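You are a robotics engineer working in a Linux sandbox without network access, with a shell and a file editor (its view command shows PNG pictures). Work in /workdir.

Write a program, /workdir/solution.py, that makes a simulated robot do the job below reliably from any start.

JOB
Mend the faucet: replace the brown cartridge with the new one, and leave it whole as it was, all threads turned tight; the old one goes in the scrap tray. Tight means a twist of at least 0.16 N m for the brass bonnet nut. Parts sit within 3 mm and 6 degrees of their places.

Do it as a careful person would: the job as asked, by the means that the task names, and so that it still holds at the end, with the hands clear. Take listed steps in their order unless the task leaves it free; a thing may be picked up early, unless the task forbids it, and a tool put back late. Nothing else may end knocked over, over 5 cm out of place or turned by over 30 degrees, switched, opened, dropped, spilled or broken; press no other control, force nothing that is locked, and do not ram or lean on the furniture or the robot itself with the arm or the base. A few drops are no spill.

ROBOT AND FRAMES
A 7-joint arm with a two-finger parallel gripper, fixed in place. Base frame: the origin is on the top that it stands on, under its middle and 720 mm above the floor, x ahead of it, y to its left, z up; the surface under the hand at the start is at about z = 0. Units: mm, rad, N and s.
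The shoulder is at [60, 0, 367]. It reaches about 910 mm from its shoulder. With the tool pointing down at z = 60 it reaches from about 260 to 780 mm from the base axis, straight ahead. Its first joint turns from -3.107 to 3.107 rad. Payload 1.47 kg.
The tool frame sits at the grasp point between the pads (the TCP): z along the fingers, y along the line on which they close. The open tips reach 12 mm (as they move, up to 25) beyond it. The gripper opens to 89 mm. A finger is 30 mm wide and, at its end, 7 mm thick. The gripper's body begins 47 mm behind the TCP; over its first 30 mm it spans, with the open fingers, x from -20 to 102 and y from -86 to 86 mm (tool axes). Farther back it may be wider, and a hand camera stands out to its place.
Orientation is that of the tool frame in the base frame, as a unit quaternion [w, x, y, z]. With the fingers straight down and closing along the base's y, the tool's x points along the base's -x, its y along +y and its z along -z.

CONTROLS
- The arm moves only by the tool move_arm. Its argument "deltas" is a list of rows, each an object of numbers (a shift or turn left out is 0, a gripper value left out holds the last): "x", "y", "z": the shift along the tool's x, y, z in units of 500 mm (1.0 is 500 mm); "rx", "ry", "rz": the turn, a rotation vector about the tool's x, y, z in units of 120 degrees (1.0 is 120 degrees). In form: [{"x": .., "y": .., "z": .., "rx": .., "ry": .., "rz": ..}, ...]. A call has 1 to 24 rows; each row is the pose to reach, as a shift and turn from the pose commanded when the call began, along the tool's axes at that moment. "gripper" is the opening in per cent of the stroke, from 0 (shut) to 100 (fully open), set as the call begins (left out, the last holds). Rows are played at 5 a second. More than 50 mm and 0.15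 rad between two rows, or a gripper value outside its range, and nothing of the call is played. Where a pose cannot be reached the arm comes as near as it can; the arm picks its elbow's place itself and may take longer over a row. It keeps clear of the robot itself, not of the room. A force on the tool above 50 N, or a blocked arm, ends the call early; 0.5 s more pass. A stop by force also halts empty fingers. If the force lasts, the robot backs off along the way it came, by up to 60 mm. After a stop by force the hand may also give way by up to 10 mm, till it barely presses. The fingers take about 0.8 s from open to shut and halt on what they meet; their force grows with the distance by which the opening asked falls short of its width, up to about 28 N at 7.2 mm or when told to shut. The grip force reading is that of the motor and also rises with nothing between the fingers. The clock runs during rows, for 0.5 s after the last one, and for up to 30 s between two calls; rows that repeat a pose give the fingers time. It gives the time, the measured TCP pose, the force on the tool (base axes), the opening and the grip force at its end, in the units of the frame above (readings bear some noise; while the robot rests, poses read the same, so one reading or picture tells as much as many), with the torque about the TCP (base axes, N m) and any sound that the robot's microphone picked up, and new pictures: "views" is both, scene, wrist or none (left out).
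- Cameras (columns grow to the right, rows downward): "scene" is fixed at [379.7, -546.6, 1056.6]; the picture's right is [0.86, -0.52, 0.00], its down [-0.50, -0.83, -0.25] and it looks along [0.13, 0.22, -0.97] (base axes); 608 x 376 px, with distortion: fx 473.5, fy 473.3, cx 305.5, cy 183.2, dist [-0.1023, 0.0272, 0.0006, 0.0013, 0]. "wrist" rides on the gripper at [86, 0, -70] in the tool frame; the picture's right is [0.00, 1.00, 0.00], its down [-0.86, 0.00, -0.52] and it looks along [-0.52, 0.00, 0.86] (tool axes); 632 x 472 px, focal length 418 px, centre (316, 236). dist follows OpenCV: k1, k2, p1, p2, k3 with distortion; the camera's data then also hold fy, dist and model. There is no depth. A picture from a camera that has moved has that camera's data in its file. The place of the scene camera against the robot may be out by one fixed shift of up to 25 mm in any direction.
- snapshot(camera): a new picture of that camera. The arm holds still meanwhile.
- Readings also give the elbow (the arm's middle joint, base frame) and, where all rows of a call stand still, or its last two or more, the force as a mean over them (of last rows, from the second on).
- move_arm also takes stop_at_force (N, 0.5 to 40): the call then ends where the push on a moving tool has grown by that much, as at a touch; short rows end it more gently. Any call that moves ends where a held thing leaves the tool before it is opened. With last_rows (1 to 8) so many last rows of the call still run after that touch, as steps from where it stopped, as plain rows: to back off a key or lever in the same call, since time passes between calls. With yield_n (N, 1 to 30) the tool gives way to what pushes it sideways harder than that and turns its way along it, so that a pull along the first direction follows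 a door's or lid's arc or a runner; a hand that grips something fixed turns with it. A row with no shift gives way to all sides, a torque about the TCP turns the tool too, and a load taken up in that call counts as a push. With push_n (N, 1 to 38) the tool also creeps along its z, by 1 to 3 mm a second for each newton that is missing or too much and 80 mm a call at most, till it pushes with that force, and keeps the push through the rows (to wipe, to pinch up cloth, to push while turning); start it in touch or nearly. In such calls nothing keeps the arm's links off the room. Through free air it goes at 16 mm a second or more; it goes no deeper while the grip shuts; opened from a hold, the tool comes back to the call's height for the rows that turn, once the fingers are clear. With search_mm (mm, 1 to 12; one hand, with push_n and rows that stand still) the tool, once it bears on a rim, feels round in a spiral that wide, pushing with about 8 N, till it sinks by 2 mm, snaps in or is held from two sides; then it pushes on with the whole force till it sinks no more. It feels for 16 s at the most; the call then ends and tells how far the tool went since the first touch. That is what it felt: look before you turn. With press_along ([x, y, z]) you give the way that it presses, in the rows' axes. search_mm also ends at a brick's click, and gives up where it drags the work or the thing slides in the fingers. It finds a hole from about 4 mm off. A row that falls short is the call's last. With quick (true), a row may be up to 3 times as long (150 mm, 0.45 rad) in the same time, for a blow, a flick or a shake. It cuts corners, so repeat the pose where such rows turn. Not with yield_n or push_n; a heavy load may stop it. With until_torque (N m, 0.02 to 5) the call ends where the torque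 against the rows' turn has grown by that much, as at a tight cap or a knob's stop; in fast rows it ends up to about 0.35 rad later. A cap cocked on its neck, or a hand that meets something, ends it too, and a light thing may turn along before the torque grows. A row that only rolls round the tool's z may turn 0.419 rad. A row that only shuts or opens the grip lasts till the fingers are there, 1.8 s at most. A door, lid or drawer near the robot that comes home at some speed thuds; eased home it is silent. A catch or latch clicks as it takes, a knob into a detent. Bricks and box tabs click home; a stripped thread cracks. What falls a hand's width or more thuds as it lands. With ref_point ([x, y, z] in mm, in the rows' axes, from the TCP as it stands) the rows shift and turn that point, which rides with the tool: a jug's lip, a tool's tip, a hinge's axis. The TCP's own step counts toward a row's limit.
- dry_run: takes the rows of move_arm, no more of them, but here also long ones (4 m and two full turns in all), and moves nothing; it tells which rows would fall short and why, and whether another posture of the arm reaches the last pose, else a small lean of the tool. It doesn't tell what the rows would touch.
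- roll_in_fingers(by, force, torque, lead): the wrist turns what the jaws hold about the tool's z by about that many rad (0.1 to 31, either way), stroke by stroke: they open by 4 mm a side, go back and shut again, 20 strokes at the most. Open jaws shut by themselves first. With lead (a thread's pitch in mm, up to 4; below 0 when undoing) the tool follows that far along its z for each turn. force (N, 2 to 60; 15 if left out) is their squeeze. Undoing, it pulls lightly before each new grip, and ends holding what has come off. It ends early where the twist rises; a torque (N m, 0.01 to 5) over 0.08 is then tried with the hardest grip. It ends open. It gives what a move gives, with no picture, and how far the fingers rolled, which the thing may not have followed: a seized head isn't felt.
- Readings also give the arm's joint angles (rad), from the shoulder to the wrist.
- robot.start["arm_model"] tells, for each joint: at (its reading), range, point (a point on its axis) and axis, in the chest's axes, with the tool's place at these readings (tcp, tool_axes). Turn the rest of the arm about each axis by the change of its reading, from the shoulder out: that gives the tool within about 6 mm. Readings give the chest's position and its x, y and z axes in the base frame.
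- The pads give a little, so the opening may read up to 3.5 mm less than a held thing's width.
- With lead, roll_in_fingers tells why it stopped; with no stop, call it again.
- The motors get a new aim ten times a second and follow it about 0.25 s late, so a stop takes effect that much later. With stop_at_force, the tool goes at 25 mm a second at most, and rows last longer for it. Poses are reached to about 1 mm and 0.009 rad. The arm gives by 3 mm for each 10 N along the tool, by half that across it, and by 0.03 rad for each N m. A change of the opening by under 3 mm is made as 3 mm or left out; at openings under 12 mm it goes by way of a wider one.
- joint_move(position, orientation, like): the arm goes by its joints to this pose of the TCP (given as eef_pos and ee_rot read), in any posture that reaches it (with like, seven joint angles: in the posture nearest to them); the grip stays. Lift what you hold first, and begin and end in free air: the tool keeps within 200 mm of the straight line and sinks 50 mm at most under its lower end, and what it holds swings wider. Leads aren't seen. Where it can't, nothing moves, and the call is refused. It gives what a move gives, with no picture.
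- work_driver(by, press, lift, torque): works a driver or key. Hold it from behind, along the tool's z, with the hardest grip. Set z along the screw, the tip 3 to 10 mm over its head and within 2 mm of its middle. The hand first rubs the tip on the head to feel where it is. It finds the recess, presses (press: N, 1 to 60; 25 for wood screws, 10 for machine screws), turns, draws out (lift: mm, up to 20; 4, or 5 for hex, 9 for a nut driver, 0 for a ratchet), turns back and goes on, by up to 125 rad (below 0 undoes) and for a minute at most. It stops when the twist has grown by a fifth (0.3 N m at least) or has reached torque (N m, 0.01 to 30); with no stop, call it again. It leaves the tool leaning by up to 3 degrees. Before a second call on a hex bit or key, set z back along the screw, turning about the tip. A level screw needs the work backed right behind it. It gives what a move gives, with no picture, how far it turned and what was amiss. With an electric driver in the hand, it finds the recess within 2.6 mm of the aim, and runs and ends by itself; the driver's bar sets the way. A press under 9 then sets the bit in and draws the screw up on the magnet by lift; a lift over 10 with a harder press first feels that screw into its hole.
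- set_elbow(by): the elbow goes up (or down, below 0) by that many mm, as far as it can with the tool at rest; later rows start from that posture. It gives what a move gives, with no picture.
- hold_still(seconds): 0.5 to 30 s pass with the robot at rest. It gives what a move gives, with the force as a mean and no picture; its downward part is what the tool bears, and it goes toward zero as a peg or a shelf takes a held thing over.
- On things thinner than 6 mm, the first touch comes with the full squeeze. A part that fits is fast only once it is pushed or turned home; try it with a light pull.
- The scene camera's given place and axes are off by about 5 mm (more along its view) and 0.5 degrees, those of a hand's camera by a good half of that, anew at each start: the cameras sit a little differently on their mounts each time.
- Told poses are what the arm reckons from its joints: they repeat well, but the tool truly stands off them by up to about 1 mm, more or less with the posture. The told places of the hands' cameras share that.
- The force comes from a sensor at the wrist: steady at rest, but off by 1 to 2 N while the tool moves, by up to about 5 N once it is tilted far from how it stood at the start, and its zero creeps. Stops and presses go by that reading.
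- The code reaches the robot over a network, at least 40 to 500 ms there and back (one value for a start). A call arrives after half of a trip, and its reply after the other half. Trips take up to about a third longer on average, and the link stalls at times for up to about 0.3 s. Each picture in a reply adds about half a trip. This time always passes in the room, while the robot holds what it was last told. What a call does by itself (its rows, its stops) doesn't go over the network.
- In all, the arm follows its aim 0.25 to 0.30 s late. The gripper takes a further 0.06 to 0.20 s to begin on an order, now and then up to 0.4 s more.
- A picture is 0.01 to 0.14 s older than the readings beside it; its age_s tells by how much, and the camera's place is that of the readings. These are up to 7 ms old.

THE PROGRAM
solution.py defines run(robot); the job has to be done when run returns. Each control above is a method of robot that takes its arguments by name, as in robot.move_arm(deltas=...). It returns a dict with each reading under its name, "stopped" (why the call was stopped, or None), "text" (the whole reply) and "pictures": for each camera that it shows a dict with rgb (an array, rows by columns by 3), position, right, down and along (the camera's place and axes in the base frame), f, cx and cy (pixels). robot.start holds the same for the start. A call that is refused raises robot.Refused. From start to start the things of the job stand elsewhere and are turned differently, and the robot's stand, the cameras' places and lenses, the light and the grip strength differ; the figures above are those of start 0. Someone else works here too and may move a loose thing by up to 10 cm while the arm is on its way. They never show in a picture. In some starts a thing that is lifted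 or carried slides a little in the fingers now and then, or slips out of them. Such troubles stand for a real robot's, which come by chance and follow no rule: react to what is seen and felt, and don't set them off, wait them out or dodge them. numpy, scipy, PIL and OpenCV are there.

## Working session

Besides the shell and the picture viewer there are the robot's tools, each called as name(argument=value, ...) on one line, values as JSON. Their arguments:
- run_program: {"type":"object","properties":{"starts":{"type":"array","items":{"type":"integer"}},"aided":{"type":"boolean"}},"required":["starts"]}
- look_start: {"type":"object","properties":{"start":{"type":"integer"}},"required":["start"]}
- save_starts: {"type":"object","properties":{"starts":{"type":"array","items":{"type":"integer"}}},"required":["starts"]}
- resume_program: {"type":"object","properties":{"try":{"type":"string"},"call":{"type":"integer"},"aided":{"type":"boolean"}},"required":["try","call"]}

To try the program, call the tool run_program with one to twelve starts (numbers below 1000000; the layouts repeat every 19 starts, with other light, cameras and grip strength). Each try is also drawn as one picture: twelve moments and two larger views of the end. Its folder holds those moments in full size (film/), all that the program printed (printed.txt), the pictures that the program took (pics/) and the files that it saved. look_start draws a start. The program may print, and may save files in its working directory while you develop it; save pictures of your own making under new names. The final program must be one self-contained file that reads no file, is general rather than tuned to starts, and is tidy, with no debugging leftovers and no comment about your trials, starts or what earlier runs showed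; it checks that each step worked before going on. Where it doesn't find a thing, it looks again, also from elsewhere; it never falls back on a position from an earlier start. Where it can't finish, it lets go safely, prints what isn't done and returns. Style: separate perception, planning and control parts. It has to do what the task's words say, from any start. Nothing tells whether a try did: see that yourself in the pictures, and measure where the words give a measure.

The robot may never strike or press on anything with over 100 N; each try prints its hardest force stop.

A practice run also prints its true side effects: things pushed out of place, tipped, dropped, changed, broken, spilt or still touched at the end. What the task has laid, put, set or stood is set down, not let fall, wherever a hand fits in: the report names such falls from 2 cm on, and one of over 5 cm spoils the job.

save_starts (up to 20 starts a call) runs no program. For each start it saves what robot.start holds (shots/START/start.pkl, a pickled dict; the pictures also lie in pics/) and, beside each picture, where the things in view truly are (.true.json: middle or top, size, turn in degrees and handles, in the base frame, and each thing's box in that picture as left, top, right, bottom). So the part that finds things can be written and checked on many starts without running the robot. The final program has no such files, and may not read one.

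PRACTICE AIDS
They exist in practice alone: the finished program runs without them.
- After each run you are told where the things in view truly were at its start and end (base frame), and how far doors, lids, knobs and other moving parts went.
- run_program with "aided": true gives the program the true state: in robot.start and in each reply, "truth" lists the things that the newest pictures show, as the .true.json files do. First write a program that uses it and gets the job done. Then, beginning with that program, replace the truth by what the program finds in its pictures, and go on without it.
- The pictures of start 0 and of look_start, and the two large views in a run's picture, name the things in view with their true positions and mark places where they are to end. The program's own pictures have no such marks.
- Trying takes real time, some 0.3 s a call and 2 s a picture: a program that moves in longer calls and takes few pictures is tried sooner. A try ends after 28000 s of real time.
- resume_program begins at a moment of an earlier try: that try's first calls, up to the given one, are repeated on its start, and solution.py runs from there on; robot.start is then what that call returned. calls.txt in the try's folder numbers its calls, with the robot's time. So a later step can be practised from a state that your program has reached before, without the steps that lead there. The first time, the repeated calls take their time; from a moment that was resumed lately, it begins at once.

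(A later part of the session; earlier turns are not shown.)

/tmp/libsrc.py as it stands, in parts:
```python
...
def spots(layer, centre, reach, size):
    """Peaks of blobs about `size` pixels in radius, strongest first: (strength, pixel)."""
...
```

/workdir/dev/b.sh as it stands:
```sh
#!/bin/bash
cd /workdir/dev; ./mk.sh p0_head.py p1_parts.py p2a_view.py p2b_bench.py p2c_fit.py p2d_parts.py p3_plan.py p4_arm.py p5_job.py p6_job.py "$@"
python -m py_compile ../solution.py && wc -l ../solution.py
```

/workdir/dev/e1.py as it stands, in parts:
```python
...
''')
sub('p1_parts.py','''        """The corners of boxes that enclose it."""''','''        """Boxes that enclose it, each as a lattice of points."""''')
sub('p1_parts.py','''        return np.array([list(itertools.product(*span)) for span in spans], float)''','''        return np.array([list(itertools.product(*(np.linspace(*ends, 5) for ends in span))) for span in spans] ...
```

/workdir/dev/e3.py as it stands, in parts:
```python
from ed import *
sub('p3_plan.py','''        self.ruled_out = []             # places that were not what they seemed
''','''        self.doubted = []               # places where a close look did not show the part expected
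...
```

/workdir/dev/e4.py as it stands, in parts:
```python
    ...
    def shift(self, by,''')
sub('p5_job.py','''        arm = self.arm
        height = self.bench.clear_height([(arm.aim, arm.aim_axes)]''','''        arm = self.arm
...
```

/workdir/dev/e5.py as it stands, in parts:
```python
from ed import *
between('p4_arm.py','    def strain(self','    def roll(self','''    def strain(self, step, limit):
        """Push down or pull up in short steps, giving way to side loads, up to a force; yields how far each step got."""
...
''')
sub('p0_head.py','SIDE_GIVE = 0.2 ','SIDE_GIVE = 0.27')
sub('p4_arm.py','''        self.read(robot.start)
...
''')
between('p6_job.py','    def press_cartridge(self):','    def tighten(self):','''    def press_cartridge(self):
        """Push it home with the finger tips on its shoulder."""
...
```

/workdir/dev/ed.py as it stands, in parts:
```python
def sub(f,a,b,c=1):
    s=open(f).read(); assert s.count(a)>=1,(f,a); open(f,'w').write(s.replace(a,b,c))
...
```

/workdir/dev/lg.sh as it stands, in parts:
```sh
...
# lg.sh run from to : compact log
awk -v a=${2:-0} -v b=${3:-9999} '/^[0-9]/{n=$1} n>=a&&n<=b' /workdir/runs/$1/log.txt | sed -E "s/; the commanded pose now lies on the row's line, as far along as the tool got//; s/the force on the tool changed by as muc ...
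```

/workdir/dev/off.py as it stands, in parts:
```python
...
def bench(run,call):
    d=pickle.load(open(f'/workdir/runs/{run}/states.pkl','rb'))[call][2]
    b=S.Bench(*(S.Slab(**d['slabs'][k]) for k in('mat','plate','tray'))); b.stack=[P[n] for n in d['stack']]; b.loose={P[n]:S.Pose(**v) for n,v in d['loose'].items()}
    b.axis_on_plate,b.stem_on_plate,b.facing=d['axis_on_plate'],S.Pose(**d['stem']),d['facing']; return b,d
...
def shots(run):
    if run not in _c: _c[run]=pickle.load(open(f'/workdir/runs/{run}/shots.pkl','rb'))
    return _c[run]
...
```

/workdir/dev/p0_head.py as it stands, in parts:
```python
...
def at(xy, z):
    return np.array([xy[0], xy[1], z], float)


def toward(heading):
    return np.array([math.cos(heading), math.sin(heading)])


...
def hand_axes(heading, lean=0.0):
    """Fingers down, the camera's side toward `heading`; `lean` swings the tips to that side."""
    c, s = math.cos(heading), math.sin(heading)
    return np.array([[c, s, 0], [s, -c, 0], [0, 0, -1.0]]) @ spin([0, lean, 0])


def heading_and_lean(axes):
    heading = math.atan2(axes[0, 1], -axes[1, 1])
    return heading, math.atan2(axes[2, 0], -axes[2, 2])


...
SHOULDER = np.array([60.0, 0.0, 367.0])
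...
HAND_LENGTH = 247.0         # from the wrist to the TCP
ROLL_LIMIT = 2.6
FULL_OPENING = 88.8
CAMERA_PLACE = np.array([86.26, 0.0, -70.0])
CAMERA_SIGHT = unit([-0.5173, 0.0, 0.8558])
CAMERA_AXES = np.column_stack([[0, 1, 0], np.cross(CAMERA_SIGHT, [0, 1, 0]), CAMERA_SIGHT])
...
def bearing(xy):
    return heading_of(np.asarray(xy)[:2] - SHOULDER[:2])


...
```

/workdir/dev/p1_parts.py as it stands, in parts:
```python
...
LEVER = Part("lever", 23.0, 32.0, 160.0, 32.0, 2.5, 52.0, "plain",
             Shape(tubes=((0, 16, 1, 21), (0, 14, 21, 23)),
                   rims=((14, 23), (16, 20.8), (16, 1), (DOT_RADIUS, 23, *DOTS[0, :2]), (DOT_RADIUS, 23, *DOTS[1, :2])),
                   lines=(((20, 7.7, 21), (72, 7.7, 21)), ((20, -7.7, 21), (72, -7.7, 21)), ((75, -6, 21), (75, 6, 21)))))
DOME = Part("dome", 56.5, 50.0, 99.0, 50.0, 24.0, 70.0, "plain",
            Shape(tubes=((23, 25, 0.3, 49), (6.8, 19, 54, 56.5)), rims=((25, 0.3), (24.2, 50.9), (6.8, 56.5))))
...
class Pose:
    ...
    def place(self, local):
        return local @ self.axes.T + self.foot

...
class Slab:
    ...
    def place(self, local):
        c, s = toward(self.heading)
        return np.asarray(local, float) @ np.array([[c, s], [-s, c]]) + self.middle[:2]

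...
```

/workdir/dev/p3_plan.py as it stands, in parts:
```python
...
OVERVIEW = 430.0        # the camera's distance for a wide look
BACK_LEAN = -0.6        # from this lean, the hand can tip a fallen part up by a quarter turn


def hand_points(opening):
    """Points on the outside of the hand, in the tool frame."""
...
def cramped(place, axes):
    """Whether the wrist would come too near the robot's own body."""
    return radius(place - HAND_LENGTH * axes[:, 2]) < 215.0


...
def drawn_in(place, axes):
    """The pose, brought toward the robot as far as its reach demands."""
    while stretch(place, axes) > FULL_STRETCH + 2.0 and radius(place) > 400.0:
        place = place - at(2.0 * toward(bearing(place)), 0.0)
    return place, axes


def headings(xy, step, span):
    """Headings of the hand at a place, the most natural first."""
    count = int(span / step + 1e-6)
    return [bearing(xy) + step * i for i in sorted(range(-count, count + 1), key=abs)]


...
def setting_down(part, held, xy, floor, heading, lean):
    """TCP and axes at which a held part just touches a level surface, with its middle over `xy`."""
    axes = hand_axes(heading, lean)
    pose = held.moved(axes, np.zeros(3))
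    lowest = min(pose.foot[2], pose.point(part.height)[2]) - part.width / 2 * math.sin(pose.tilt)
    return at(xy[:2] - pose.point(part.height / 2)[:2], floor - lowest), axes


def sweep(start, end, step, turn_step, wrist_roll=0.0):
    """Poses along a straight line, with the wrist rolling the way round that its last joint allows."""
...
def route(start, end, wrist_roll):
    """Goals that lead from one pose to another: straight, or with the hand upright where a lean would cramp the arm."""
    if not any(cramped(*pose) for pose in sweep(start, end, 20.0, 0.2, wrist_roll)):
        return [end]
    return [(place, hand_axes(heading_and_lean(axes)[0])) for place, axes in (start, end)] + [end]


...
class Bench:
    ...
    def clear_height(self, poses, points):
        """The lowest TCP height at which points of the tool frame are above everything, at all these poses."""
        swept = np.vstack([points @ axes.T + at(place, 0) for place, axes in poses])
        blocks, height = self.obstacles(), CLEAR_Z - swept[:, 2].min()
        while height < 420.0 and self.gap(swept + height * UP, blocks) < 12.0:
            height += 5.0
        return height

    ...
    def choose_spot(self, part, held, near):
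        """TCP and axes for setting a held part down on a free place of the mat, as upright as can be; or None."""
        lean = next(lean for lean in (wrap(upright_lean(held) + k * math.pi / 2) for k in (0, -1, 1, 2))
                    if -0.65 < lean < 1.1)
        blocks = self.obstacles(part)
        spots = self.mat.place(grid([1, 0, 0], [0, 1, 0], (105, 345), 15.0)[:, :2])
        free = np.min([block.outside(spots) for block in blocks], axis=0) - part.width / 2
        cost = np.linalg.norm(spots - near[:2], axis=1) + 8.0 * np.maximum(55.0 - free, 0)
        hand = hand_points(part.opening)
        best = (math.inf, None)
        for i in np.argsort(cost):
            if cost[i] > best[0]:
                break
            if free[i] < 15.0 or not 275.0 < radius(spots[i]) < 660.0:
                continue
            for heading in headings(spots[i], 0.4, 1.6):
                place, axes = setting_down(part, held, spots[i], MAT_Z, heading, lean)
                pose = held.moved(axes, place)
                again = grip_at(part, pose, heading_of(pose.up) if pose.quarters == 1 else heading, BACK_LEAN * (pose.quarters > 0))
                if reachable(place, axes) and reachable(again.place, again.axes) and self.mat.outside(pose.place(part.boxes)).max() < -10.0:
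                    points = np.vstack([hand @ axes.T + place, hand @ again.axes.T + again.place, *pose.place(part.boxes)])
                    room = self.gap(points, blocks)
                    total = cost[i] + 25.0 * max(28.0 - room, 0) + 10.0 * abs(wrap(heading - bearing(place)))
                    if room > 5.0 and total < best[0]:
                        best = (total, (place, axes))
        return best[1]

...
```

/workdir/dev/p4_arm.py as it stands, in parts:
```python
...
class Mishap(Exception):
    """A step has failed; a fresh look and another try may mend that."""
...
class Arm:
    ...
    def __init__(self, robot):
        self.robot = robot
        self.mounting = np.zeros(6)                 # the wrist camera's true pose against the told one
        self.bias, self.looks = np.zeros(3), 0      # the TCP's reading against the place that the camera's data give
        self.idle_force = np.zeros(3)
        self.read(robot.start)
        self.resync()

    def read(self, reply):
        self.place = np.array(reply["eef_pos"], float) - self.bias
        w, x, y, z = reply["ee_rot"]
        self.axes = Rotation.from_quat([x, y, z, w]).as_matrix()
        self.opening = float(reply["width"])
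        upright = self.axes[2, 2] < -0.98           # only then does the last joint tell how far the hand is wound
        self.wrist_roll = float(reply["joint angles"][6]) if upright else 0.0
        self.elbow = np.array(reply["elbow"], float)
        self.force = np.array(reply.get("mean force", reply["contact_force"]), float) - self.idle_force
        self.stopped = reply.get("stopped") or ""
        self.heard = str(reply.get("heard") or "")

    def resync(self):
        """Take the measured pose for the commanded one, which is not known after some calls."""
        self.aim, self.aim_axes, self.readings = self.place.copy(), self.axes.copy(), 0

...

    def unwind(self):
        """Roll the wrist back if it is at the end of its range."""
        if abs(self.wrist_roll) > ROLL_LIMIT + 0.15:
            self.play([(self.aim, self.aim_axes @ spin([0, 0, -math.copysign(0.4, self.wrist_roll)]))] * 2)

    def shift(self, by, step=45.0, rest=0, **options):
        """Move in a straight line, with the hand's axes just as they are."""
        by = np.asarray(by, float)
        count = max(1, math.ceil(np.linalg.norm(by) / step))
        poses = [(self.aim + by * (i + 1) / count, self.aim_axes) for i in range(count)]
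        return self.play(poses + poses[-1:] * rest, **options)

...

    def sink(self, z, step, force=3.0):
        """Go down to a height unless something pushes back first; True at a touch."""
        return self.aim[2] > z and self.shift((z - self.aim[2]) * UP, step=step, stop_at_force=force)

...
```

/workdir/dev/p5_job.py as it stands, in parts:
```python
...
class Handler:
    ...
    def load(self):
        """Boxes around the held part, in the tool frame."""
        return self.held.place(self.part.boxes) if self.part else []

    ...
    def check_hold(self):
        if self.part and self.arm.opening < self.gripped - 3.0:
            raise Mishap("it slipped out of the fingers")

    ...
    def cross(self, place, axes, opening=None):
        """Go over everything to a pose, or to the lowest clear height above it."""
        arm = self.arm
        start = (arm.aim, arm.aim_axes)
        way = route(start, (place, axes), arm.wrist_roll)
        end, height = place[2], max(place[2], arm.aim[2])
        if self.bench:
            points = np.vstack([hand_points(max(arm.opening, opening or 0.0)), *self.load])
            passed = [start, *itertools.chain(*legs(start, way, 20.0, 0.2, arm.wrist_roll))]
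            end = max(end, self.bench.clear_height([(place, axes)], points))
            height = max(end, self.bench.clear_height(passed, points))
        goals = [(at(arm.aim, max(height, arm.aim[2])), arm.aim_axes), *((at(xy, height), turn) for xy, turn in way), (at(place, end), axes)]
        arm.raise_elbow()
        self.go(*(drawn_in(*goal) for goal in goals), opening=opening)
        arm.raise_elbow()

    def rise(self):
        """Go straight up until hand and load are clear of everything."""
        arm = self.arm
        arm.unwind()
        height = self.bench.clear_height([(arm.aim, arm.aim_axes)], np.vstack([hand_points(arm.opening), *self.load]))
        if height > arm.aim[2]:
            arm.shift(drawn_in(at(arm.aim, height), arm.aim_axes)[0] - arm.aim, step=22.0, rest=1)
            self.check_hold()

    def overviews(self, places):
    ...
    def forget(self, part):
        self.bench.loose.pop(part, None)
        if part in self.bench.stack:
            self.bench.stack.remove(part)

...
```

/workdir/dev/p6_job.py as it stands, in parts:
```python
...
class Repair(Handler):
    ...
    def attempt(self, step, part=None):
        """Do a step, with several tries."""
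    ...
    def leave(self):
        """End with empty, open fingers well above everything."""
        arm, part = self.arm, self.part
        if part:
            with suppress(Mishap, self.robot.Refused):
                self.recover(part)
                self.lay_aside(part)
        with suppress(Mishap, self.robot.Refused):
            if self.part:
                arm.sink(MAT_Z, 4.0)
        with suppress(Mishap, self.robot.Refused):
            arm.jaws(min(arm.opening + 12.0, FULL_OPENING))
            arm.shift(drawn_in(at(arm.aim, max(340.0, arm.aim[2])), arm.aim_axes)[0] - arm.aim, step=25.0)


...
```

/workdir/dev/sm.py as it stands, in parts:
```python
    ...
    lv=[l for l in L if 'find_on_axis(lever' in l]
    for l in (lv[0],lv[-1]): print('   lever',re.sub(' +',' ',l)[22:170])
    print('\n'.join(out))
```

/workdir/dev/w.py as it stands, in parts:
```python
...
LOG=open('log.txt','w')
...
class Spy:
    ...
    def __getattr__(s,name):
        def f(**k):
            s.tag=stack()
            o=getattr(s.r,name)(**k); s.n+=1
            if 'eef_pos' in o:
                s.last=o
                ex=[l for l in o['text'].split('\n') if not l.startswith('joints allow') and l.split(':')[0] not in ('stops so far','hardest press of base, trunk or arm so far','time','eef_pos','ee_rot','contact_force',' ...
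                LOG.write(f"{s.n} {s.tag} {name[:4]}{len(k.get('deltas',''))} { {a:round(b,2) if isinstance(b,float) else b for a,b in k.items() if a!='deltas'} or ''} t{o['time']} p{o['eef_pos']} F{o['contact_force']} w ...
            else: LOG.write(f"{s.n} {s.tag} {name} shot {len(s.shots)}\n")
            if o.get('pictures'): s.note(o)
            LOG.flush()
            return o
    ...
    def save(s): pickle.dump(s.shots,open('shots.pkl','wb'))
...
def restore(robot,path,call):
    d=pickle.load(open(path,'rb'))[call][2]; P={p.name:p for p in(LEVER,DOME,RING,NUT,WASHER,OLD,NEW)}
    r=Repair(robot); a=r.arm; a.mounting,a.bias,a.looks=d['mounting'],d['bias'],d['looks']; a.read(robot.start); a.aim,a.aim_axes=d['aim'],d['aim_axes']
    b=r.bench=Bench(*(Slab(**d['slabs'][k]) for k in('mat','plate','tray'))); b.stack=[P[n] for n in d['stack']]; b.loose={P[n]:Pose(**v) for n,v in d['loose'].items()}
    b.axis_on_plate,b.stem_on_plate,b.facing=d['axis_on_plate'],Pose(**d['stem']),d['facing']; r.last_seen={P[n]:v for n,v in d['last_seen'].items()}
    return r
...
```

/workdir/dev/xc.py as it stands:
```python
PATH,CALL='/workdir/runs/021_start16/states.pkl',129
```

```bash
cd /workdir/dev && f(){ awk -v a=$2 -v b=$3 '/^[0-9]/{n=$1} n>=a&&n<=b' ../runs/$1/log.txt | sed -E "s/ +/ /g; s/\[ /[/g; s/\.0([],])/\1/g; s/M\[[^]]*\]//; s/F\[[^]]*\]//" | awk -v k="$4" '/truth/{n=split($0,a,"|"); for(i=1;i<=n;i++) if(a[i]~k) print "   T" a[i]; next} {print}' | cut -c1-${5:-220}; }; f 025_start16 92 118 nut | grep -v snapshot; echo; f 025_start16 170 186 cover 330 | grep -v snapshot
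```

```text
92 / move6 t572.8 p[5.5, -316, 63.6]  w60.0 q7 -3.049 Z[-48, -5]  E559 
93 /rise move4 t574.3 p[5.6, -315.4, 128.4]  w60.0 q7 -2.946 Z[-48, -4.9]  E600 
94 bonnet nut/install.locate.overviews.cross.go move24 t579.8 p[34.6, -305.5, 337]  w60.0 q7 -0.66 Z[0.2, 0]  E637 
95 bonnet nut/install.locate.overviews.cross.go move17 t583.8 p[69.7, -294.2, 337.3]  w60.0 q7 0.935 Z[26.2, 14.2]  E519 
96 bonnet nut/install.locate.overviews.cross set_0 {'by': 300.0} t585.3 p[69.4, -294.2, 337.2]  w60.0 q7 1.471 Z[26.1, 14.2]  E605 ['out of reach, approached as far as the arm can: row 1']
   T nut [7, -304, 33] y-86.0 t90 
 > search(bonnet nut) = Pose([24.15 -302.57 33. ] h-176.1 up[-57.17 -3.92 0. ]) [0.8s]
 > choose_grip = Grip([-6.56 -304.67 44.47] [-3.07 -0.6 ] False) [0.0s]
98 bonnet nut/install.pick.cross set_0 {'by': 300.0} t587.3 p[69.5, -294.2, 337.3]  w60.0 q7 1.543 Z[26.1, 14.2]  E612 ['out of reach, approached as far as the arm can: row 1']
99 bonnet nut/install.pick.cross.go move12 {'gripper': 67.57} t590.3 p[-6.7, -303.9, 129.6]  w60.0 q7 0.394 Z[-32.3, -2.4]  E646 
   T nut [7, -304, 33] y-86.0 t90 
 > find_resting(bonnet nut, Pose([24.15 -302.57 33. ] h-176.1 up[-57.17 -3.92 0. ])) = Pose([25.09 -303.33 33. ] h-175.9 up[-57.15 -4.09 0. ]) [0.2s]
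101 bonnet nut/install.pick.close_on.go move2 t591.7 p[-5.3, -305.4, 129.9]  w60.0 q7 0.398 Z[-32.2, -2.4]  E646 
102 bonnet nut/install.pick.close_on move18 {'stop_at_force': 5.0} t596.0 p[-5.4, -305, 44.3]  w60.0 q7 0.138 Z[-32.3, -2.4]  E599 
103 bonnet nut/install.pick.close_on move1 {'gripper': 0.0} t597.8 p[-5.3, -304.9, 44.2]  w41.6 q7 0.138 Z[-32.2, -2.4]  E599 
   T nut [7, -304, 33] y-86.0 t90 
 > centre_in_hand(bonnet nut, Pose([25.24 -303.21 32.63] h86.5 up[-57.16 -4.07 -0.01])) = (Pose([25.03 -303.22 32.63] h86.5 up[-57.16 -4.07 -0.01]), 0.86) [0.1s]
105 bonnet nut/install.pick.rise move6 t599.9 p[-4.6, -304.9, 137.2]  w41.6 q7 0.421 Z[-32.2, -2.4]  E649 
 > choose_spot = ([-21.02 -299.48 42.67], [-0.6 0.97]) [0.0s]
106 bonnet nut/install.lay_aside.park.cross.go move24 t605.4 p[-18.8, -298.8, 149.1]  w41.6 q7 -0.778 Z[-0.2, 0.1]  E662 
107 bonnet nut/install.lay_aside.park.cross.go move13 t609.0 p[-20.6, -298.8, 135.5]  w41.6 q7 -2.567 Z[-39, 26.6]  E612 
108 bonnet nut/install.lay_aside.park.cross set_0 {'by': 300.0} t610.3 p[-20.4, -298.7, 134.8]  w41.6 q7 -2.745 Z[-39.1, 26.5]  E638 ['out of reach, approached as far as the arm can: row 1']
   T nut [-12, -305, 123] y93.0 t0 
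 > follow_in_hand(bonnet nut, Pose([-11.58 -305.52 104.67] h-34.2 up[0.03 -0.23 57.3 ])) = (Pose([-11.58 -305.52 104.67] h-34.2 up[0.03 -0.23 57.3 ]), 0.90) [0.1s]
 > choose_spot = ([-21.02 -299.48 42.67], [-0.6 0.97]) [0.0s]
110 bonnet nut/install.lay_aside.park.set_down move18 {'stop_at_force': 3.0} t614.8 p[-20.9, -299.1, 49.9]  w41.6 q7 -2.845 Z[-39.1, 26.5]  E559 
111 bonnet nut/install.lay_aside.park.set_down move7 {'stop_at_force': 3.0} t616.5 p[-19.8, -299.1, 42.4]  w41.6 q7 -2.782 Z[-39.2, 26.4]  E541 ["stopped in row 5: the force on the tool changed by as much as was asked; t
112 bonnet nut/install.lay_aside.park.set_down.release move3 {'gripper': 67.57} t618.1 p[-20.3, -299, 42.2]  w60.0 q7 -2.793 Z[-38.9, 26.7]  E540 
113 bonnet nut/install.lay_aside.park.set_down.rise move5 t619.8 p[-20.4, -298.9, 128.8]  w60.0 q7 -2.67 Z[-39.2, 26.6]  E621 
   T nut [-11, -305, 31] y93.0 t0 
 > find_resting(bonnet nut, Pose([-10.52 -306.14 12.09] h-34.1 up[-0.16 -0.24 57.3 ])) = None [0.1s]
!!! MISHAP ('it did not stay as it was put',)
115 bonnet nut/recover move6 t621.9 p[-20.6, -299, 128.7]  w60.0 q7 -2.672 Z[-39.2, 26.6]  E621 
116 bonnet nut/recover move3 {'gripper': 81.08} t623.6 p[-20.6, -299, 128.7]  w72.0 q7 -2.672 Z[-39.2, 26.6]  E621 
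117 bonnet nut/recover.locate.overviews.cross set_0 {'by': 300.0} t624.8 p[-20.7, -299, 128.7]  w72.0 q7 -2.786 Z[-39.1, 26.7]  E636 ['out of reach, approached as far as the arm can: row 1']
118 bonnet nut/recover.locate.overviews.cross.go move24 t630.3 p[8.1, -294.9, 336.9]  w72.0 q7 -0.696 Z[0.1, 0.2]  E459 

170 /cross set_0 {'by': 300.0} t809.4 p[143.9, -423.2, 150.5]  w50.0 q7 -0.264 Z[-35.1, 33.1]  E562 ['out of reach, approached as far as the arm can: row 1']
171 /go move3 t810.6 p[144.5, -422.8, 71.9]  w50.0 q7 -0.606 Z[-35.1, 33.1]  E478 
172 dome/release move3 {'gripper': 78.83} t812.3 p[144.5, -422.9, 72]  w69.9 q7 -0.604 Z[-35.1, 33.1]  E478 
173 / move6 t814.1 p[144.5, -422.9, 72]  w69.9 q7 -0.604 Z[-35.1, 33.1]  E478 
174 /rise move4 t815.6 p[144.4, -423.2, 127.1]  w69.9 q7 -0.482 Z[-35.1, 33]  E530 
175 dome/install.locate.overviews.cross set_0 {'by': 300.0} t816.9 p[144.4, -423.3, 127.2]  w69.9 q7 -0.253 Z[-35.1, 33.2]  E547 ['out of reach, approached as far as the arm can: row 1']
176 dome/install.locate.overviews.cross.go move13 t820.1 p[163.7, -413.4, 336.9]  w69.9 q7 2.241 Z[-7.3, 29]  E638 
177 dome/install.locate.overviews.cross set_0 {'by': 300.0} t821.8 p[164.1, -413.7, 337.3]  w69.9 q7 2.93 Z[-7.2, 29]  E663 ['out of reach, approached as far as the arm can: row 1']
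   T cover [143, -422, 37] y47.0 t90 
 > search(dome) = Pose([163.19 -442.92 37. ] h137.0 up[-41.87 39.11 0. ]) [3.2s]
 > choose_grip = Grip([141.14 -422.33 47.48] [2.39 -0.6 ] False) [0.0s]
179 dome/install.pick.cross.go move24 {'gripper': 78.83} t828.9 p[154.5, -415.8, 262.3]  w69.9 q7 3.06 Z[4.3, 5]  E430 ['out of reach, approached as far as the arm can: row 9 (row 9: joint 6, 7 at its end (1 is at the shoulder); short by 10.0 mm and 0.157 rad)']
!!! MISHAP ('the arm fell short',)
180 dome/recover move6 t830.9 p[154.7, -415.8, 262.6]  w69.9 q7 3.058 Z[4.2, 5]  E431 
181 dome/recover move3 {'gripper': 92.23} t832.5 p[154.7, -415.8, 262.5]  w82.1 q7 3.067 Z[4.3, 5]  E430 
182 dome/recover.rise move2 t833.6 p[154.4, -415.3, 262.3]  w82.1 q7 2.747 Z[4, 5.2]  E487 
 > choose_grip = Grip([141.14 -422.33 47.48] [2.39 -0.6 ] False) [0.0s]
183 dome/install.pick.cross set_0 {'by': 300.0} t834.9 p[154.7, -415.7, 262.5]  w82.1 q7 3.032 Z[4, 5.2]  E572 ['out of reach, approached as far as the arm can: row 1']
184 dome/install.pick.cross.go move19 {'gripper': 78.83} t836.4 p[151.7, -416.1, 240.8]  w69.9 q7 3.061 Z[0.5, -2.1]  E445 ['out of reach, approached as far as the arm can: row 4 (row 4: joint 6, 7 at its end (1 is at the shoulder); short by 7.0 mm and 0.14 rad)']
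!!! MISHAP ('the arm fell short',)
185 dome/recover move6 t838.2 p[151.5, -416.1, 241.1]  w69.9 q7 3.061 Z[0.5, -2.1]  E446 
186 dome/recover move3 {'gripper': 92.23} t839.7 p[151.5, -416.1, 241]  w82.1 q7 3.061 Z[0.5, -2.1]  E446 
```

```bash
cd /workdir/dev && python - <<'E'
from ed import *
sub('p1_parts.py',"def ","def ") if False else None
sub('p0_head.py',"ROLL_LIMIT = 2.6\n","ROLL_LIMIT = 2.6\nEASY_POSTURE = (-0.06, 0.0, 1.8, 0.0, 1.4, 0.0)     # joints 2 to 7, with the hand pointing down\nEASY_RADIUS, EASY_Z = 460.0, 430.0                  # and where the TCP then is\n")
sub('p3_plan.py',"# from this lean, the hand can tip a fallen part up by a quarter turn\n","# from this lean, the hand can tip a fallen part up by a quarter turn\nSTEEP_LEAN = 0.85       # beyond this, the hand must point to a side, or the wrist flips over\n")
sub('p3_plan.py','''    """Goals that lead from one pose to another: straight, or with the hand upright where a lean would cramp the arm."""
    if not any(cramped(*pose) for pose in sweep(start, end, 20.0, 0.2, wrist_roll)):
        return [end]
''','''    """Goals that lead from one pose to another: straight, or with the hand upright where a lean would hinder the arm."""
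    way = sweep(start, end, 20.0, 0.2, wrist_roll)
    if len(way) < 4 or not any(cramped(place, axes) or heading_and_lean(axes)[1] > STEEP_LEAN for place, axes in way):
        return [end]
''')
sub('p3_plan.py',"            for heading in headings(spots[i], 0.4, 1.6):\n                place, axes = setting_down(part",
 "            for heading in headings(spots[i], 0.4, 2.0)[5:] if lean > STEEP_LEAN else headings(spots[i], 0.4, 1.6):\n                place, axes = setting_down(part")
sub('p4_arm.py',"        self.idle_force = np.zeros(3)\n","        self.idle_force = np.zeros(3)\n        self.fell_short = False\n")
sub('p4_arm.py','''        self.elbow = np.array''','''        self.flipped = reply["joint angles"][5] < -0.2 and self.axes[2, 2] < -0.8
        self.elbow = np.array''')
sub('p4_arm.py','''                self.resync()
                raise Mishap(self.stopped or''','''                self.resync()
                self.fell_short = not self.stopped
                raise Mishap(self.stopped or''')
sub('p4_arm.py','''    def unwind(self):''','''    def untangle(self):
        """Go up and take an easy posture, if the arm could not follow or its wrist has flipped over."""
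        if not self.fell_short and not self.flipped:
            return
        with suppress(Mishap):
            self.lift(EASY_Z)
        heading = bearing(self.place)
        x, y, z, w = Rotation.from_matrix(hand_axes(heading)).as_quat().tolist()
        if self.place[2] > EASY_Z - 100.0:
            with suppress(self.robot.Refused):
                self.read(self.robot.joint_move(position=at(SHOULDER[:2] + EASY_RADIUS * toward(heading), EASY_Z).tolist(),
                                                orientation=[w, x, y, z], like=[heading, *EASY_POSTURE]))
                self.resync()
        self.fell_short = False

    def unwind(self):''')
sub('p4_arm.py','''    def sink(self, z''','''    def lift(self, z):
        """Go up to a height, and inward as far as the reach demands."""
        if z > self.aim[2]:
            self.shift(drawn_in(at(self.aim, z), self.aim_axes)[0] - self.aim, step=22.0, rest=1)

    def sink(self, z''')
sub('p5_job.py','''        arm = self.arm
        start = (arm.aim, arm.aim_axes)
''','''        arm = self.arm
        arm.untangle()
        start = (arm.aim, arm.aim_axes)
''')
sub('p5_job.py','''        height = self.bench.clear_height([(arm.aim, arm.aim_axes)], np.vstack([hand_points(arm.opening), *self.load]))
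        if height > arm.aim[2]:
            arm.shift(drawn_in(at(arm.aim, height), arm.aim_axes)[0] - arm.aim, step=22.0, rest=1)
            self.check_hold()
''','''        arm.lift(self.bench.clear_height([(arm.aim, arm.aim_axes)], np.vstack([hand_points(arm.opening), *self.load])))
        self.check_hold()
''')
sub('p6_job.py','''            arm.shift(drawn_in(at(arm.aim, max(340.0, arm.aim[2])), arm.aim_axes)[0] - arm.aim, step=25.0)''','''            arm.lift(340.0)''')
sub('p5_job.py','''        goals = [(at(arm.aim, max(height, arm.aim[2])), arm.aim_axes), *((at(xy, height), turn) for xy, turn in way), (at(place, end), axes)]
''','''        goals = [(at(arm.aim, max(height, arm.aim[2])), arm.aim_axes)]
        goals += [(at(xy, height), turned) for xy, turned in way] + [(at(place, end), axes)]
''')
sub('w.py',"""q7 {o['joint angles'][6]}""","""q7 {o['joint angles'][6]}{' q56 '+str(o['joint angles'][4:6]) if abs(o['joint angles'][4])>1 else ''}""")
sub('w.py',"{ {a:round(b,2) if isinstance(b,float) else b for a,b in k.items() if a!='deltas'} or ''}","{ {a:round(b,2) if isinstance(b,float) else b for a,b in k.items() if not isinstance(b,list)} or ''}")
sub('sm.py',"for l in (lv[0],lv[-1]):","for l in lv[:1]+lv[-1:]:")
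E
cat > f.sh <<'E'
#!/bin/bash
# f.sh run from to truthkey width
awk -v a=$2 -v b=$3 '/^[0-9]/{n=$1} n>=a&&n<=b' /workdir/runs/$1/log.txt | grep -v snapshot | sed -E "s/; the commanded pose now lies on the row's line, as far along as the tool got//; s/the force on the tool changed by as much as was asked/touch/; s/\{'stop_at_force': ([0-9.]+)\}/sf\1/; s/ +/ /g; s/\[ /[/g; s/\.0([],])/\1/g; s/M\[[^]]*\]//; s/ t[0-9]+\.[0-9] / /" | awk -v k="$4" '/truth/{n=split($0,a,"|"); for(i=1;i<=n;i++) if(a[i]~k) print "   T" a[i]; next} {print}' | cut -c1-${5:-200}
E
chmod +x f.sh; python t31.py 1; cat > x3.py <<'E'
def run(robot):
    spy=Spy(robot)
    try:
        r=restore(spy,'/workdir/runs/025_start16/states.pkl',CALL); a=r.arm; b=r.bench; a.resync()
        r.forget(DOME); r.last_seen[DOME]=np.array([143,-422,12.])
        r.attempt(r.install,DOME)
        r.attempt(r.install,LEVER)
        r.leave()
    except Exception: print(traceback.format_exc()[-1200:]); LOG.write(traceback.format_exc())
    finally: spy.save(); LOG.flush()
E
python -c "
import pickle;print({k:v[:2] for k,v in pickle.load(open('/workdir/runs/025_start16/states.pkl','rb')).items()})"; grep -n "" ../runs/025_start16/calls.txt | sed -n '1,3p;360,364p'; wc -l ../runs/025_start16/calls.txt
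```

```text
019_start10 new1:0ok new1:(room-2)10ok new1:10ok new1:(room-6)10ok new1:10ok dom1:0ok bon1:0ok dom2:10ok bon2:210ok 0.6s
019_start11 new1:10ok new1:10ok new1:10ok new1:10ok new1:(room-9)10ok dom1:10ok bon1:0ok dom2:10ok bon2:10ok 1.2s
019_start12 new1:0ok new1:0ok new1:10ok new1:10ok new1:10ok dom1:10ok bon1:10ok dom2:10ok bon2:210ok 0.4s
019_start9 new1:10ok new1:10ok new1:0ok new1:10ok new1:(room2)10ok dom1:10ok bon1:10ok dom2:10ok bon2:210ok 0.4s
021_start13 new1:10ok new1:(room-9)10ok new1:10ok new1:10ok new1:10ok dom1:10ok bon1:(room-3)10ok dom2:10ok bon2:210ok 0.5s
021_start14 new1:0ok new1:10ok new1:10ok new1:10ok new1:0ok dom1:(room-1)10ok bon1:10ok dom2:10ok bon2:10ok 0.4s
021_start15 new1:(room-11)10ok new1:(room-3)10ok new1:(room-7)10ok new1:(room2)10ok new1:(room0)10ok dom1:10ok bon1:0ok dom2:210ok bon2:10ok 0.2s
021_start16 new1:10ok new1:10ok new1:10ok new1:10ok new1:10ok dom1:10ok bon1:(room-12)10ok dom2:10ok bon2:10ok 0.2s
Counter({('new1', True): 40, ('dom1', True): 8, ('bon1', True): 8, ('dom2', True): 8, ('bon2', True): 8})
{0: ('install', 'new cartridge'), 64: ('install', 'washer'), 93: ('install', 'bonnet nut'), 146: ('install', 'limit ring'), 174: ('install', 'dome')}
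1:1 0.1 s snapshot
2:2 5.3 s move_arm
3:3 5.4 s snapshot
360:360 814.1 s move_arm
361:361 815.6 s move_arm
362:362 816.9 s set_elbow
363:363 820.1 s move_arm
364:364 821.8 s set_elbow
397 ../runs/025_start16/calls.txt
```

```bash
cd /workdir/dev && sed -i 's/,CALL); a=r.arm/,174); a=r.arm/' x3.py && ./b.sh w.py x3.py
```

```text
1916 ../solution.py
```

resume_program(try="025_start16", call=364, aided=true)

```text
start 16: the program ran to its end; ended at 1604 s after 267 calls; force stops 0; side effects: none; picture: runs/026_start16/film.png
truly, at the start (base frame, mm): faucet body middle [-5.0, -503.0, 62.0], turned -61.0 degrees; new cartridge middle [410.0, -648.0, 52.0], turned 14.0 degrees; chrome faucet lever middle [-6.0, -504.0, 169.0], turned -61.0 degrees; chrome dome cover middle [20.0, -490.0, 127.0], turned -61.0 degrees; scrap tray top [219.0, -641.0, 16.0], turned -15.0 degrees; leaflet middle [320.0, -345.0, 133.0], turned -45.0 degrees; white guest towel middle [505.0, -39.0, 176.0], its own corners [[419.0, 31.0, 60.0], [574.0, -122.0, 59.0], [592.0, -107.0, 88.0], [436.0, 45.0, 88.0]], 11% lying open
truly, at the end (base frame, mm): faucet body middle [-5.0, -504.0, 62.0], turned -61.0 degrees; new cartridge middle [19.0, -491.0, 135.0], turned -138.0 degrees; red limit ring middle [-71.0, -374.0, 16.0], turned -19.0 degrees; chrome faucet lever middle [-223.0, -365.0, 57.0], turned -154.0 degrees; chrome dome cover middle [20.0, -490.0, 127.0], turned -35.0 degrees; brown cartridge middle [218.0, -640.0, 56.0], turned 14.0 degrees; scrap tray top [219.0, -641.0, 16.0], turned -15.0 degrees; scrap tray middle [219.0, -641.0, 25.0], turned -15.0 degrees; leaflet middle [320.0, -345.0, 133.0], turned -45.0 degrees; faucet parts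 board middle [98.0, -528.0, 6.0], turned -42.0 degrees; small red t-shirt middle [612.0, -757.0, 38.0], its own corners (two of the hem, then the upper outer ends) [[559.0, -815.0, 7.0], [598.0, -767.0, 6.0], [705.0, -791.0, 11.0], [519.0, -759.0, 6.0]], the middle of its top edge [692.0, -706.0, 7.0], 19% lying open
lever: it did not stay as it was put
lever: it is not to be seen
lever: it is not to be seen
lever: it is not to be seen
lever: it is not to be seen
lever: it is not to be seen
lever: it is not to be seen
lever: it is not to be seen
Traceback (most recent call last):
  File "solution.py", line 1913, in run
    r.attempt(r.install,LEVER)
    ~~~~~~~~~^^^^^^^^^^^^^^^^^
  File "solution.py", line 1892, in attempt
    return _attempt(self,step,part)
  File "solution.py", line 1793, in attempt
    raise Mishap("no try worked")
<run_path>.Mishap: no try worked
```

```bash
cd /workdir/dev && ./f.sh 021_start16 20 30 lever 200; echo; ./f.sh 026_start16 0 22 cover 200 | grep -v "^ >"; grep -n "lever/" ../runs/026_start16/log.txt | head -1 | cut -c1-60
```

```text
20 lever/lay_aside.take_off.close_on.go move2 p[19.5, -489.2, 235.8] F[0.1, -0.2, -0.5] w52.1 q7 0.939 Z[-0.2, -0.1]  E646 
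21 lever/lay_aside.take_off.close_on move11 sf5.0 p[19.7, -488.9, 187] F[-0.2, 0, -0.2] w52.1 q7 0.93 Z[-0.2, -0.1]  E636 
22 lever/lay_aside.take_off.close_on move1 {'gripper': 0.0} p[19.8, -488.9, 187] F[-0.2, 0.1, 0] w31.9 q7 0.93 Z[-0.2, -0.1]  E636 
   T lever [-7, -504, 169] y-61.0 t5 
 > centre_in_hand(lever, Pose([19.46 -489.72 160.15] h-151.1 up[-4.83 -3.06 57.02])) = (Pose([19.67 -489.49 160.15] h-151.1 up[-4.82 -3.06 57.02]), 0.61) [0.1s]
24 lever/lay_aside.take_off.draw_out move3 p[19.7, -489, 188.6] F[-0.1, -0.2, -1.1] w31.9 q7 0.93 Z[-0.2, -0.1]  E636 
25 lever/lay_aside.take_off.draw_out move3 p[20, -489.1, 190.4] F[0.1, 0, -1] w31.9 q7 0.932 Z[-0.2, -0.1]  E636 
26 lever/lay_aside.take_off.draw_out.rise move3 p[20, -488.6, 219.1] F[-0.4, -0.2, -0.4] w0.0 q7 0.942 Z[-0.2, -0.1]  E643 ['stopped in row 3: the held thing left the tool; the commanded pose is now t
!!! MISHAP ('stopped in row 3: the held thing left the tool; the commanded pose is now the measured one',)
27 lever/recover move6 p[20, -488.6, 219] F[-0.4, -0.3, -0.5] w0.0 q7 0.942 Z[-0.2, -0.1]  E643 
28 lever/recover move3 {'gripper': 58.56} p[20, -488.6, 219] F[-0.5, -0.3, -0.5] w52.1 q7 0.942 Z[-0.2, -0.1]  E643 
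29 lever/recover.locate.overviews.cross.go move14 p[23.5, -450.2, 337.5] F[-0.1, -0.1, -0.2] w52.1 q7 0.215 Z[2.5, 29.9]  E657 
   T lever [-161, -485, 24] y31.0 t180 
 > search(lever) = Pose([-146.18 -509.58 35. ] h122.5 up[0. 0. -57.3]) [4.8s]

   T cover [156, -435, 40] y35.0 t0 
1 dome/install.locate.overviews.cross.go move5 p[135.8, -384.1, 336.4] F[0.4, 0.3, 0.5] w70.5 q7 0.424 Z[-5.9, 29.2]  E624 
2 dome/install.locate.overviews.cross set_0 {'by': 300.0} p[135.9, -384.6, 336.7] F[0.4, 0.3, 0.5] w70.5 q7 0.426 Z[-5.9, 29.2]  E624 ['out of reach, approached as far as the arm can: row 1']
   T cover [156, -435, 40] y35.0 t0 
4 dome/install.pick.cross set_0 {'by': 300.0} p[135.9, -384.6, 336.6] F[0.5, 0.4, 0.5] w70.5 q7 0.426 Z[-5.9, 29.2]  E624 ['out of reach, approached as far as the arm can: row 1']
5 dome/install.pick.cross.go move8 {'gripper': 78.83} p[155.6, -435, 123.7] F[0.6, 0.6, 0.5] w70.5 q7 -0.307 Z[0.3, -0.1]  E624 
   T cover [156, -435, 40] y35.0 t0 
7 dome/install.pick.close_on move14 sf5.0 p[155.7, -434.8, 58.1] F[0.7, 0.9, 0] w70.5 q7 -0.445 Z[0.2, -0.1]  E591 
8 dome/install.pick.close_on move1 {'gripper': 0.0} p[155.7, -434.9, 58.3] F[0.7, 0.8, 0.2] w50.0 q7 -0.445 Z[0.3, -0.1]  E591 
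   T cover [156, -435, 40] y35.0 t0 
10 dome/install.pick.rise move6 p[155.2, -434.5, 152.1] F[0.8, 0.6, 0.2] w50.0 q7 -0.239 Z[0.3, -0.1]  E636 
11 dome/install.fit.visit.cross.go move14 p[18.2, -490.4, 237] F[0.9, 0.7, -0.1] w50.0 q7 0.733 Z[-0.1, 0.1]  E636 
   T cover [19, -490, 219] y-39.0 t0 
13 dome/install.fit.go move2 p[18.6, -489.2, 227.6] F[0.8, 0.7, -0.2] w50.0 q7 0.717 Z[-0.1, 0.1]  E634 
14 dome/install.fit.thread move24 sf3.0 p[18.5, -489.2, 180.6] F[1.3, 0, 0] w50.0 q7 0.639 Z[-0.1, 0.1]  E618 
15 dome/install.fit.thread move20 sf3.0 p[19, -489.9, 145] F[0.4, 0.7, 1] w50.0 q7 0.581 Z[-0.1, 0.1]  E604 ["stopped in row 20: touch"]
16 dome/install.release move3 {'gripper': 78.83} p[19.1, -490, 145] F[0.5, 0.6, 0.5] w69.9 q7 0.581 Z[-0.1, 0.1]  E604 
17 dome/install.rise move3 p[18.2, -489.3, 183.2] F[0.7, 0.5, 0.1] w69.9 q7 0.644 Z[-0.1, 0.1]  E619 
18 dome/install.press_dome.visit.cross set_0 {'by': 300.0} p[18.5, -489.5, 182.9] F[0.9, 0.6, 0.1] w69.9 q7 0.906 Z[-0, 0.1]  E634 ['out of reach, approached as far as the arm can: row 1']
19 dome/install.press_dome.visit.cross.go move5 {'gripper': 20.27} p[19.2, -489.9, 235.6] F[0.7, 0.5, 0.3] w18.1 q7 0.935 Z[-0.1, 0.2]  E645 
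   T cover [19, -490, 129] y-35.0 t0 
21 dome/install.press_dome move10 sf3.0 p[18.8, -489.8, 188.3] F[0.5, 0.5, 0.4] w18.1 q7 0.92 Z[-0, 0.1]  E636 
22 dome/install.press_dome move6 sf3.0 p[18.8, -490.3, 181.8] F[0.8, 1.1, 0.8] w18.1 q7 0.915 Z[-0, 0.1]  E634 ["stopped in row 5: touch"]
51:33 lever/install.pick.cross.go move16 {'gripper': 58.56} 
```

View /workdir/runs/026_start16/film.png

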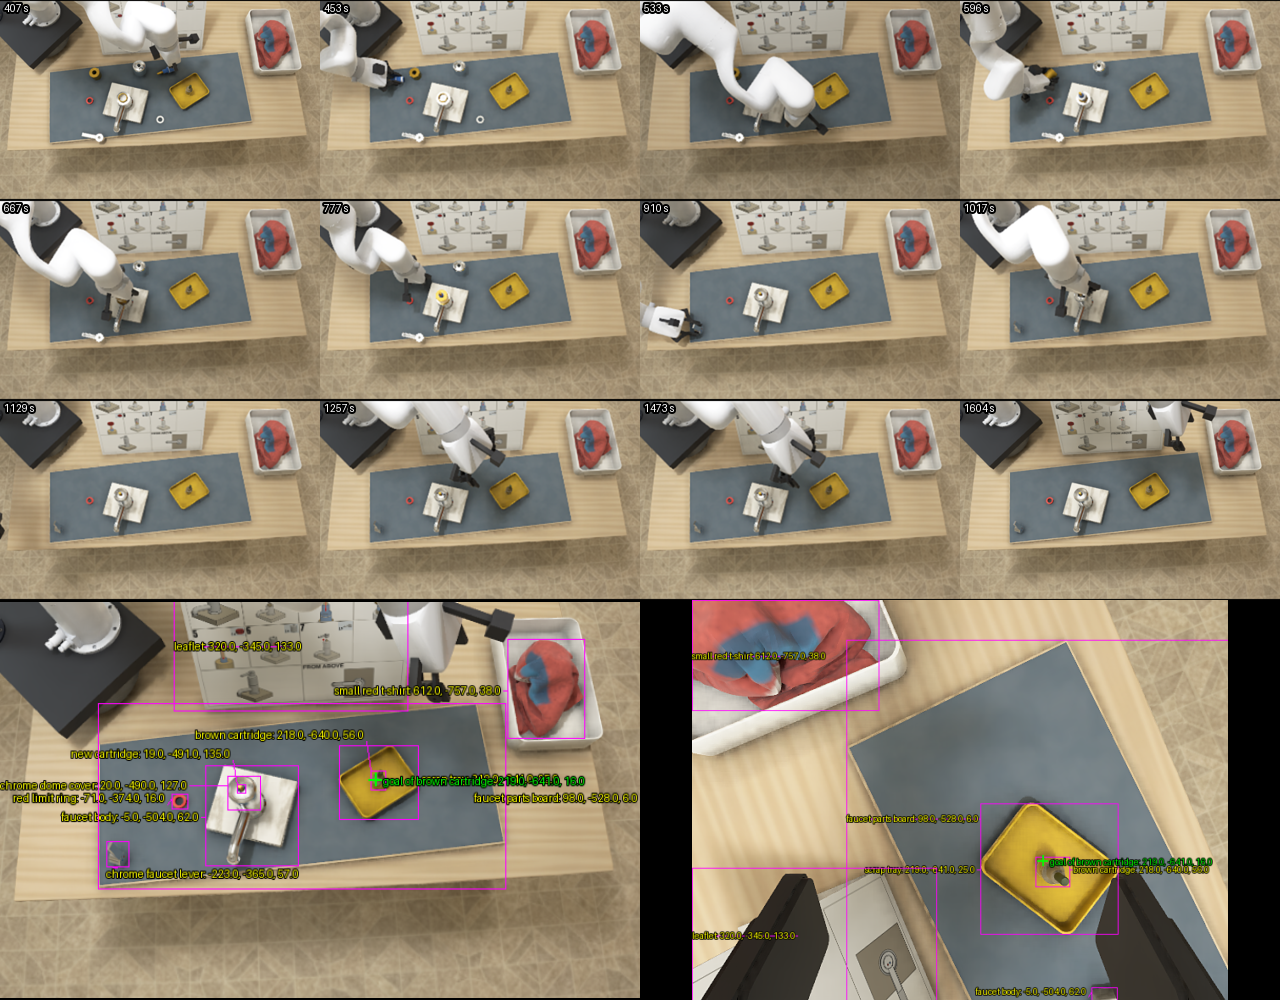

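```bash
cd /workdir/dev && ./f.sh 026_start16 33 52 lever 220; grep -E "^(3[3-9]|4[0-9]|5[0-2]) .*snapshot" ../runs/026_start16/log.txt | awk '{print $1,$NF}' | tr '\n' ';'
```

```text
33 lever/install.pick.cross.go move16 {'gripper': 58.56} p[-150.2, -501.4, 130.2] F[0.8, 0.7, 0.5] w52.4 q7 1.007 q56 [1.272, 0.686] Z[-17.5, 27.2]  E600 
   T lever [-161, -485, 24] y31.0 t180 
 > find_resting(lever, Pose([-146.18 -509.58 35. ] h122.5 up[0. 0. -57.3])) = Pose([-145.55 -511.4 35. ] h120.6 up[0. 0. -57.3]) [0.2s]
35 lever/install.pick.close_on.go move2 p[-149.5, -503.7, 130.2] F[0.7, 1, 0.2] w52.4 q7 1.023 q56 [1.299, 0.658] Z[-16.3, 27.7]  E601 
36 lever/install.pick.close_on move19 sf5.0 p[-149.8, -503.5, 41.9] F[1.2, 1.1, 0.4] w52.4 q7 0.806 q56 [1.497, 0.616] Z[-16.4, 27.8]  E552 
37 lever/install.pick.close_on move1 {'gripper': 0.0} p[-149.8, -503.5, 41.9] F[1.2, 1.1, 0.6] w31.9 q7 0.806 q56 [1.497, 0.616] Z[-16.4, 27.8]  E552 
   T lever [-161, -485, 24] y31.0 t180 
 > centre_in_hand(lever, Pose([-146.01 -511.8 35.14] h120.5 up[0.02 0.04 -57.3 ])) = (Pose([-146.57 -510.69 35.14] h120.6 up[0.02 0.04 -57.3 ]), 0.36) [0.1s]
39 lever/install.pick.rise move6 p[-149.6, -503.3, 135.6] F[1, 0.7, -0.6] w31.9 q7 1.037 q56 [1.283, 0.66] Z[-16.4, 27.8]  E603 
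 > choose_spot = ([-240.36 -355.64 36.64], [-1.03 0.97]) [0.4s]
40 lever/install.lay_aside.park.cross.go move24 p[-212.3, -399.9, 143.1] F[0.8, 0.8, -0.4] w31.9 q7 -0.288 Z[0.1, 0.1]  E624 
41 lever/install.lay_aside.park.cross.go move18 p[-239.1, -355.1, 131.1] F[0.7, 0.9, -0.5] w31.9 q7 -2.618 q56 [1.234, 1.014] Z[-24, 40.8]  E601 
   T lever [-229, -371, 153] y-149.0 t90 
 > follow_in_hand(lever, Pose([-235.89 -362.01 122.94] h9.1 up[29.07 -49.38 -0.05])) = (Pose([-235.89 -362.01 122.94] h9.1 up[29.07 -49.38 -0.05]), 0.38) [0.1s]
 > choose_spot = ([-240.36 -355.64 36.64], [-1.03 0.97]) [0.0s]
43 lever/install.lay_aside.park.cross.go move20 p[-240.1, -355.1, 131] F[0.8, 0.7, 0.1] w31.9 q7 -2.609 q56 [1.225, 1.016] Z[-24.2, 40.6]  E600 
44 lever/install.lay_aside.park.set_down move19 sf3.0 p[-240.1, -355.6, 44] F[0.7, 0.9, -0.1] w31.9 q7 -2.765 q56 [1.292, 0.946] Z[-24.2, 40.5]  E546 
45 lever/install.lay_aside.park.set_down move7 sf3.0 p[-240.6, -355.1, 38.9] F[0.7, 1.1, 1.1] w31.9 q7 -2.775 q56 [1.297, 0.944] Z[-24.2, 40.6]  E542 ["stopped in row 5: touch"]
46 lever/install.lay_aside.park.set_down.release move3 {'gripper': 58.56} p[-240.6, -355.1, 38.9] F[0.8, 0.8, 0.5] w52.1 q7 -2.775 q56 [1.297, 0.942] Z[-24.2, 40.6]  E542 
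47 lever/install.lay_aside.park.set_down.rise move6 p[-240, -354.9, 129] F[0.7, 0.9, 0.3] w52.1 q7 -2.616 q56 [1.232, 1.019] Z[-24.1, 40.6]  E600 
   T lever [-223, -365, 57] y-154.0 t90 
 > find_resting(lever, Pose([-237.29 -362. 28.8 ] h30.8 up[29.35 -49.21 0. ])) = None [0.1s]
!!! MISHAP ('it did not stay as it was put',)
49 lever/recover move6 p[-240.1, -355, 128.9] F[0.8, 0.9, 0.5] w52.1 q7 -2.616 q56 [1.232, 1.019] Z[-24.2, 40.6]  E600 
50 lever/recover move3 {'gripper': 72.18} p[-240.1, -355, 128.9] F[0.8, 0.8, 0.4] w64.0 q7 -2.616 q56 [1.232, 1.019] Z[-24.2, 40.6]  E600 
51 lever/recover.locate.overviews.cross.go move24 p[-212.8, -331.4, 336.5] F[0.7, 0.6, 0.6] w64.0 q7 -0.035 Z[0.1, 0]  E664 
52 lever/recover.locate.overviews.cross.go move5 p[-212.9, -331.1, 336.9] F[0.7, 0.8, 0.4] w64.0 q7 -0.185 Z[18.7, 23.1]  E651 
34 7;38 8;42 9;48 10;
```

```bash
cd /workdir/dev && cat > sh.py <<'E'
import sys,pickle,cv2,numpy as np
S=pickle.load(open(f'/workdir/runs/{sys.argv[1]}/shots.pkl','rb'))
ims=[cv2.imdecode(S[int(i)]['pictures']['wrist']['rgb'],1)[...,::-1] for i in sys.argv[2:]]
if len(ims)%2: ims.append(0*ims[0])
cv2.imwrite('/tmp/m.png',np.vstack([np.hstack(ims[i:i+2]) for i in range(0,len(ims),2)]))
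E
python sh.py 026_start16 7 8 9 10; python - <<'E'
import pickle
S=pickle.load(open('/workdir/runs/026_start16/shots.pkl','rb'))
for i in (7,9,10): print([t for t in S[i]['truth'] if 'lever' in t['name']])
E
```

```text
[{'name': 'chrome faucet lever', 'centre': [-161.0, -485.0, 24.0], 'size': [32.0, 91.0, 23.0], 'yaw': 31.0, 'tilt': 180, 'foot_top_z': [12.0, 35.0]}]
[{'name': 'chrome faucet lever', 'centre': [-229.0, -371.0, 153.0], 'size': [32.0, 91.0, 23.0], 'yaw': -149.0, 'tilt': 90, 'foot_top_z': [107.0, 198.0]}]
[{'name': 'chrome faucet lever', 'centre': [-223.0, -365.0, 57.0], 'size': [32.0, 91.0, 23.0], 'yaw': -154.0, 'tilt': 90, 'foot_top_z': [9.0, 104.0]}]
```

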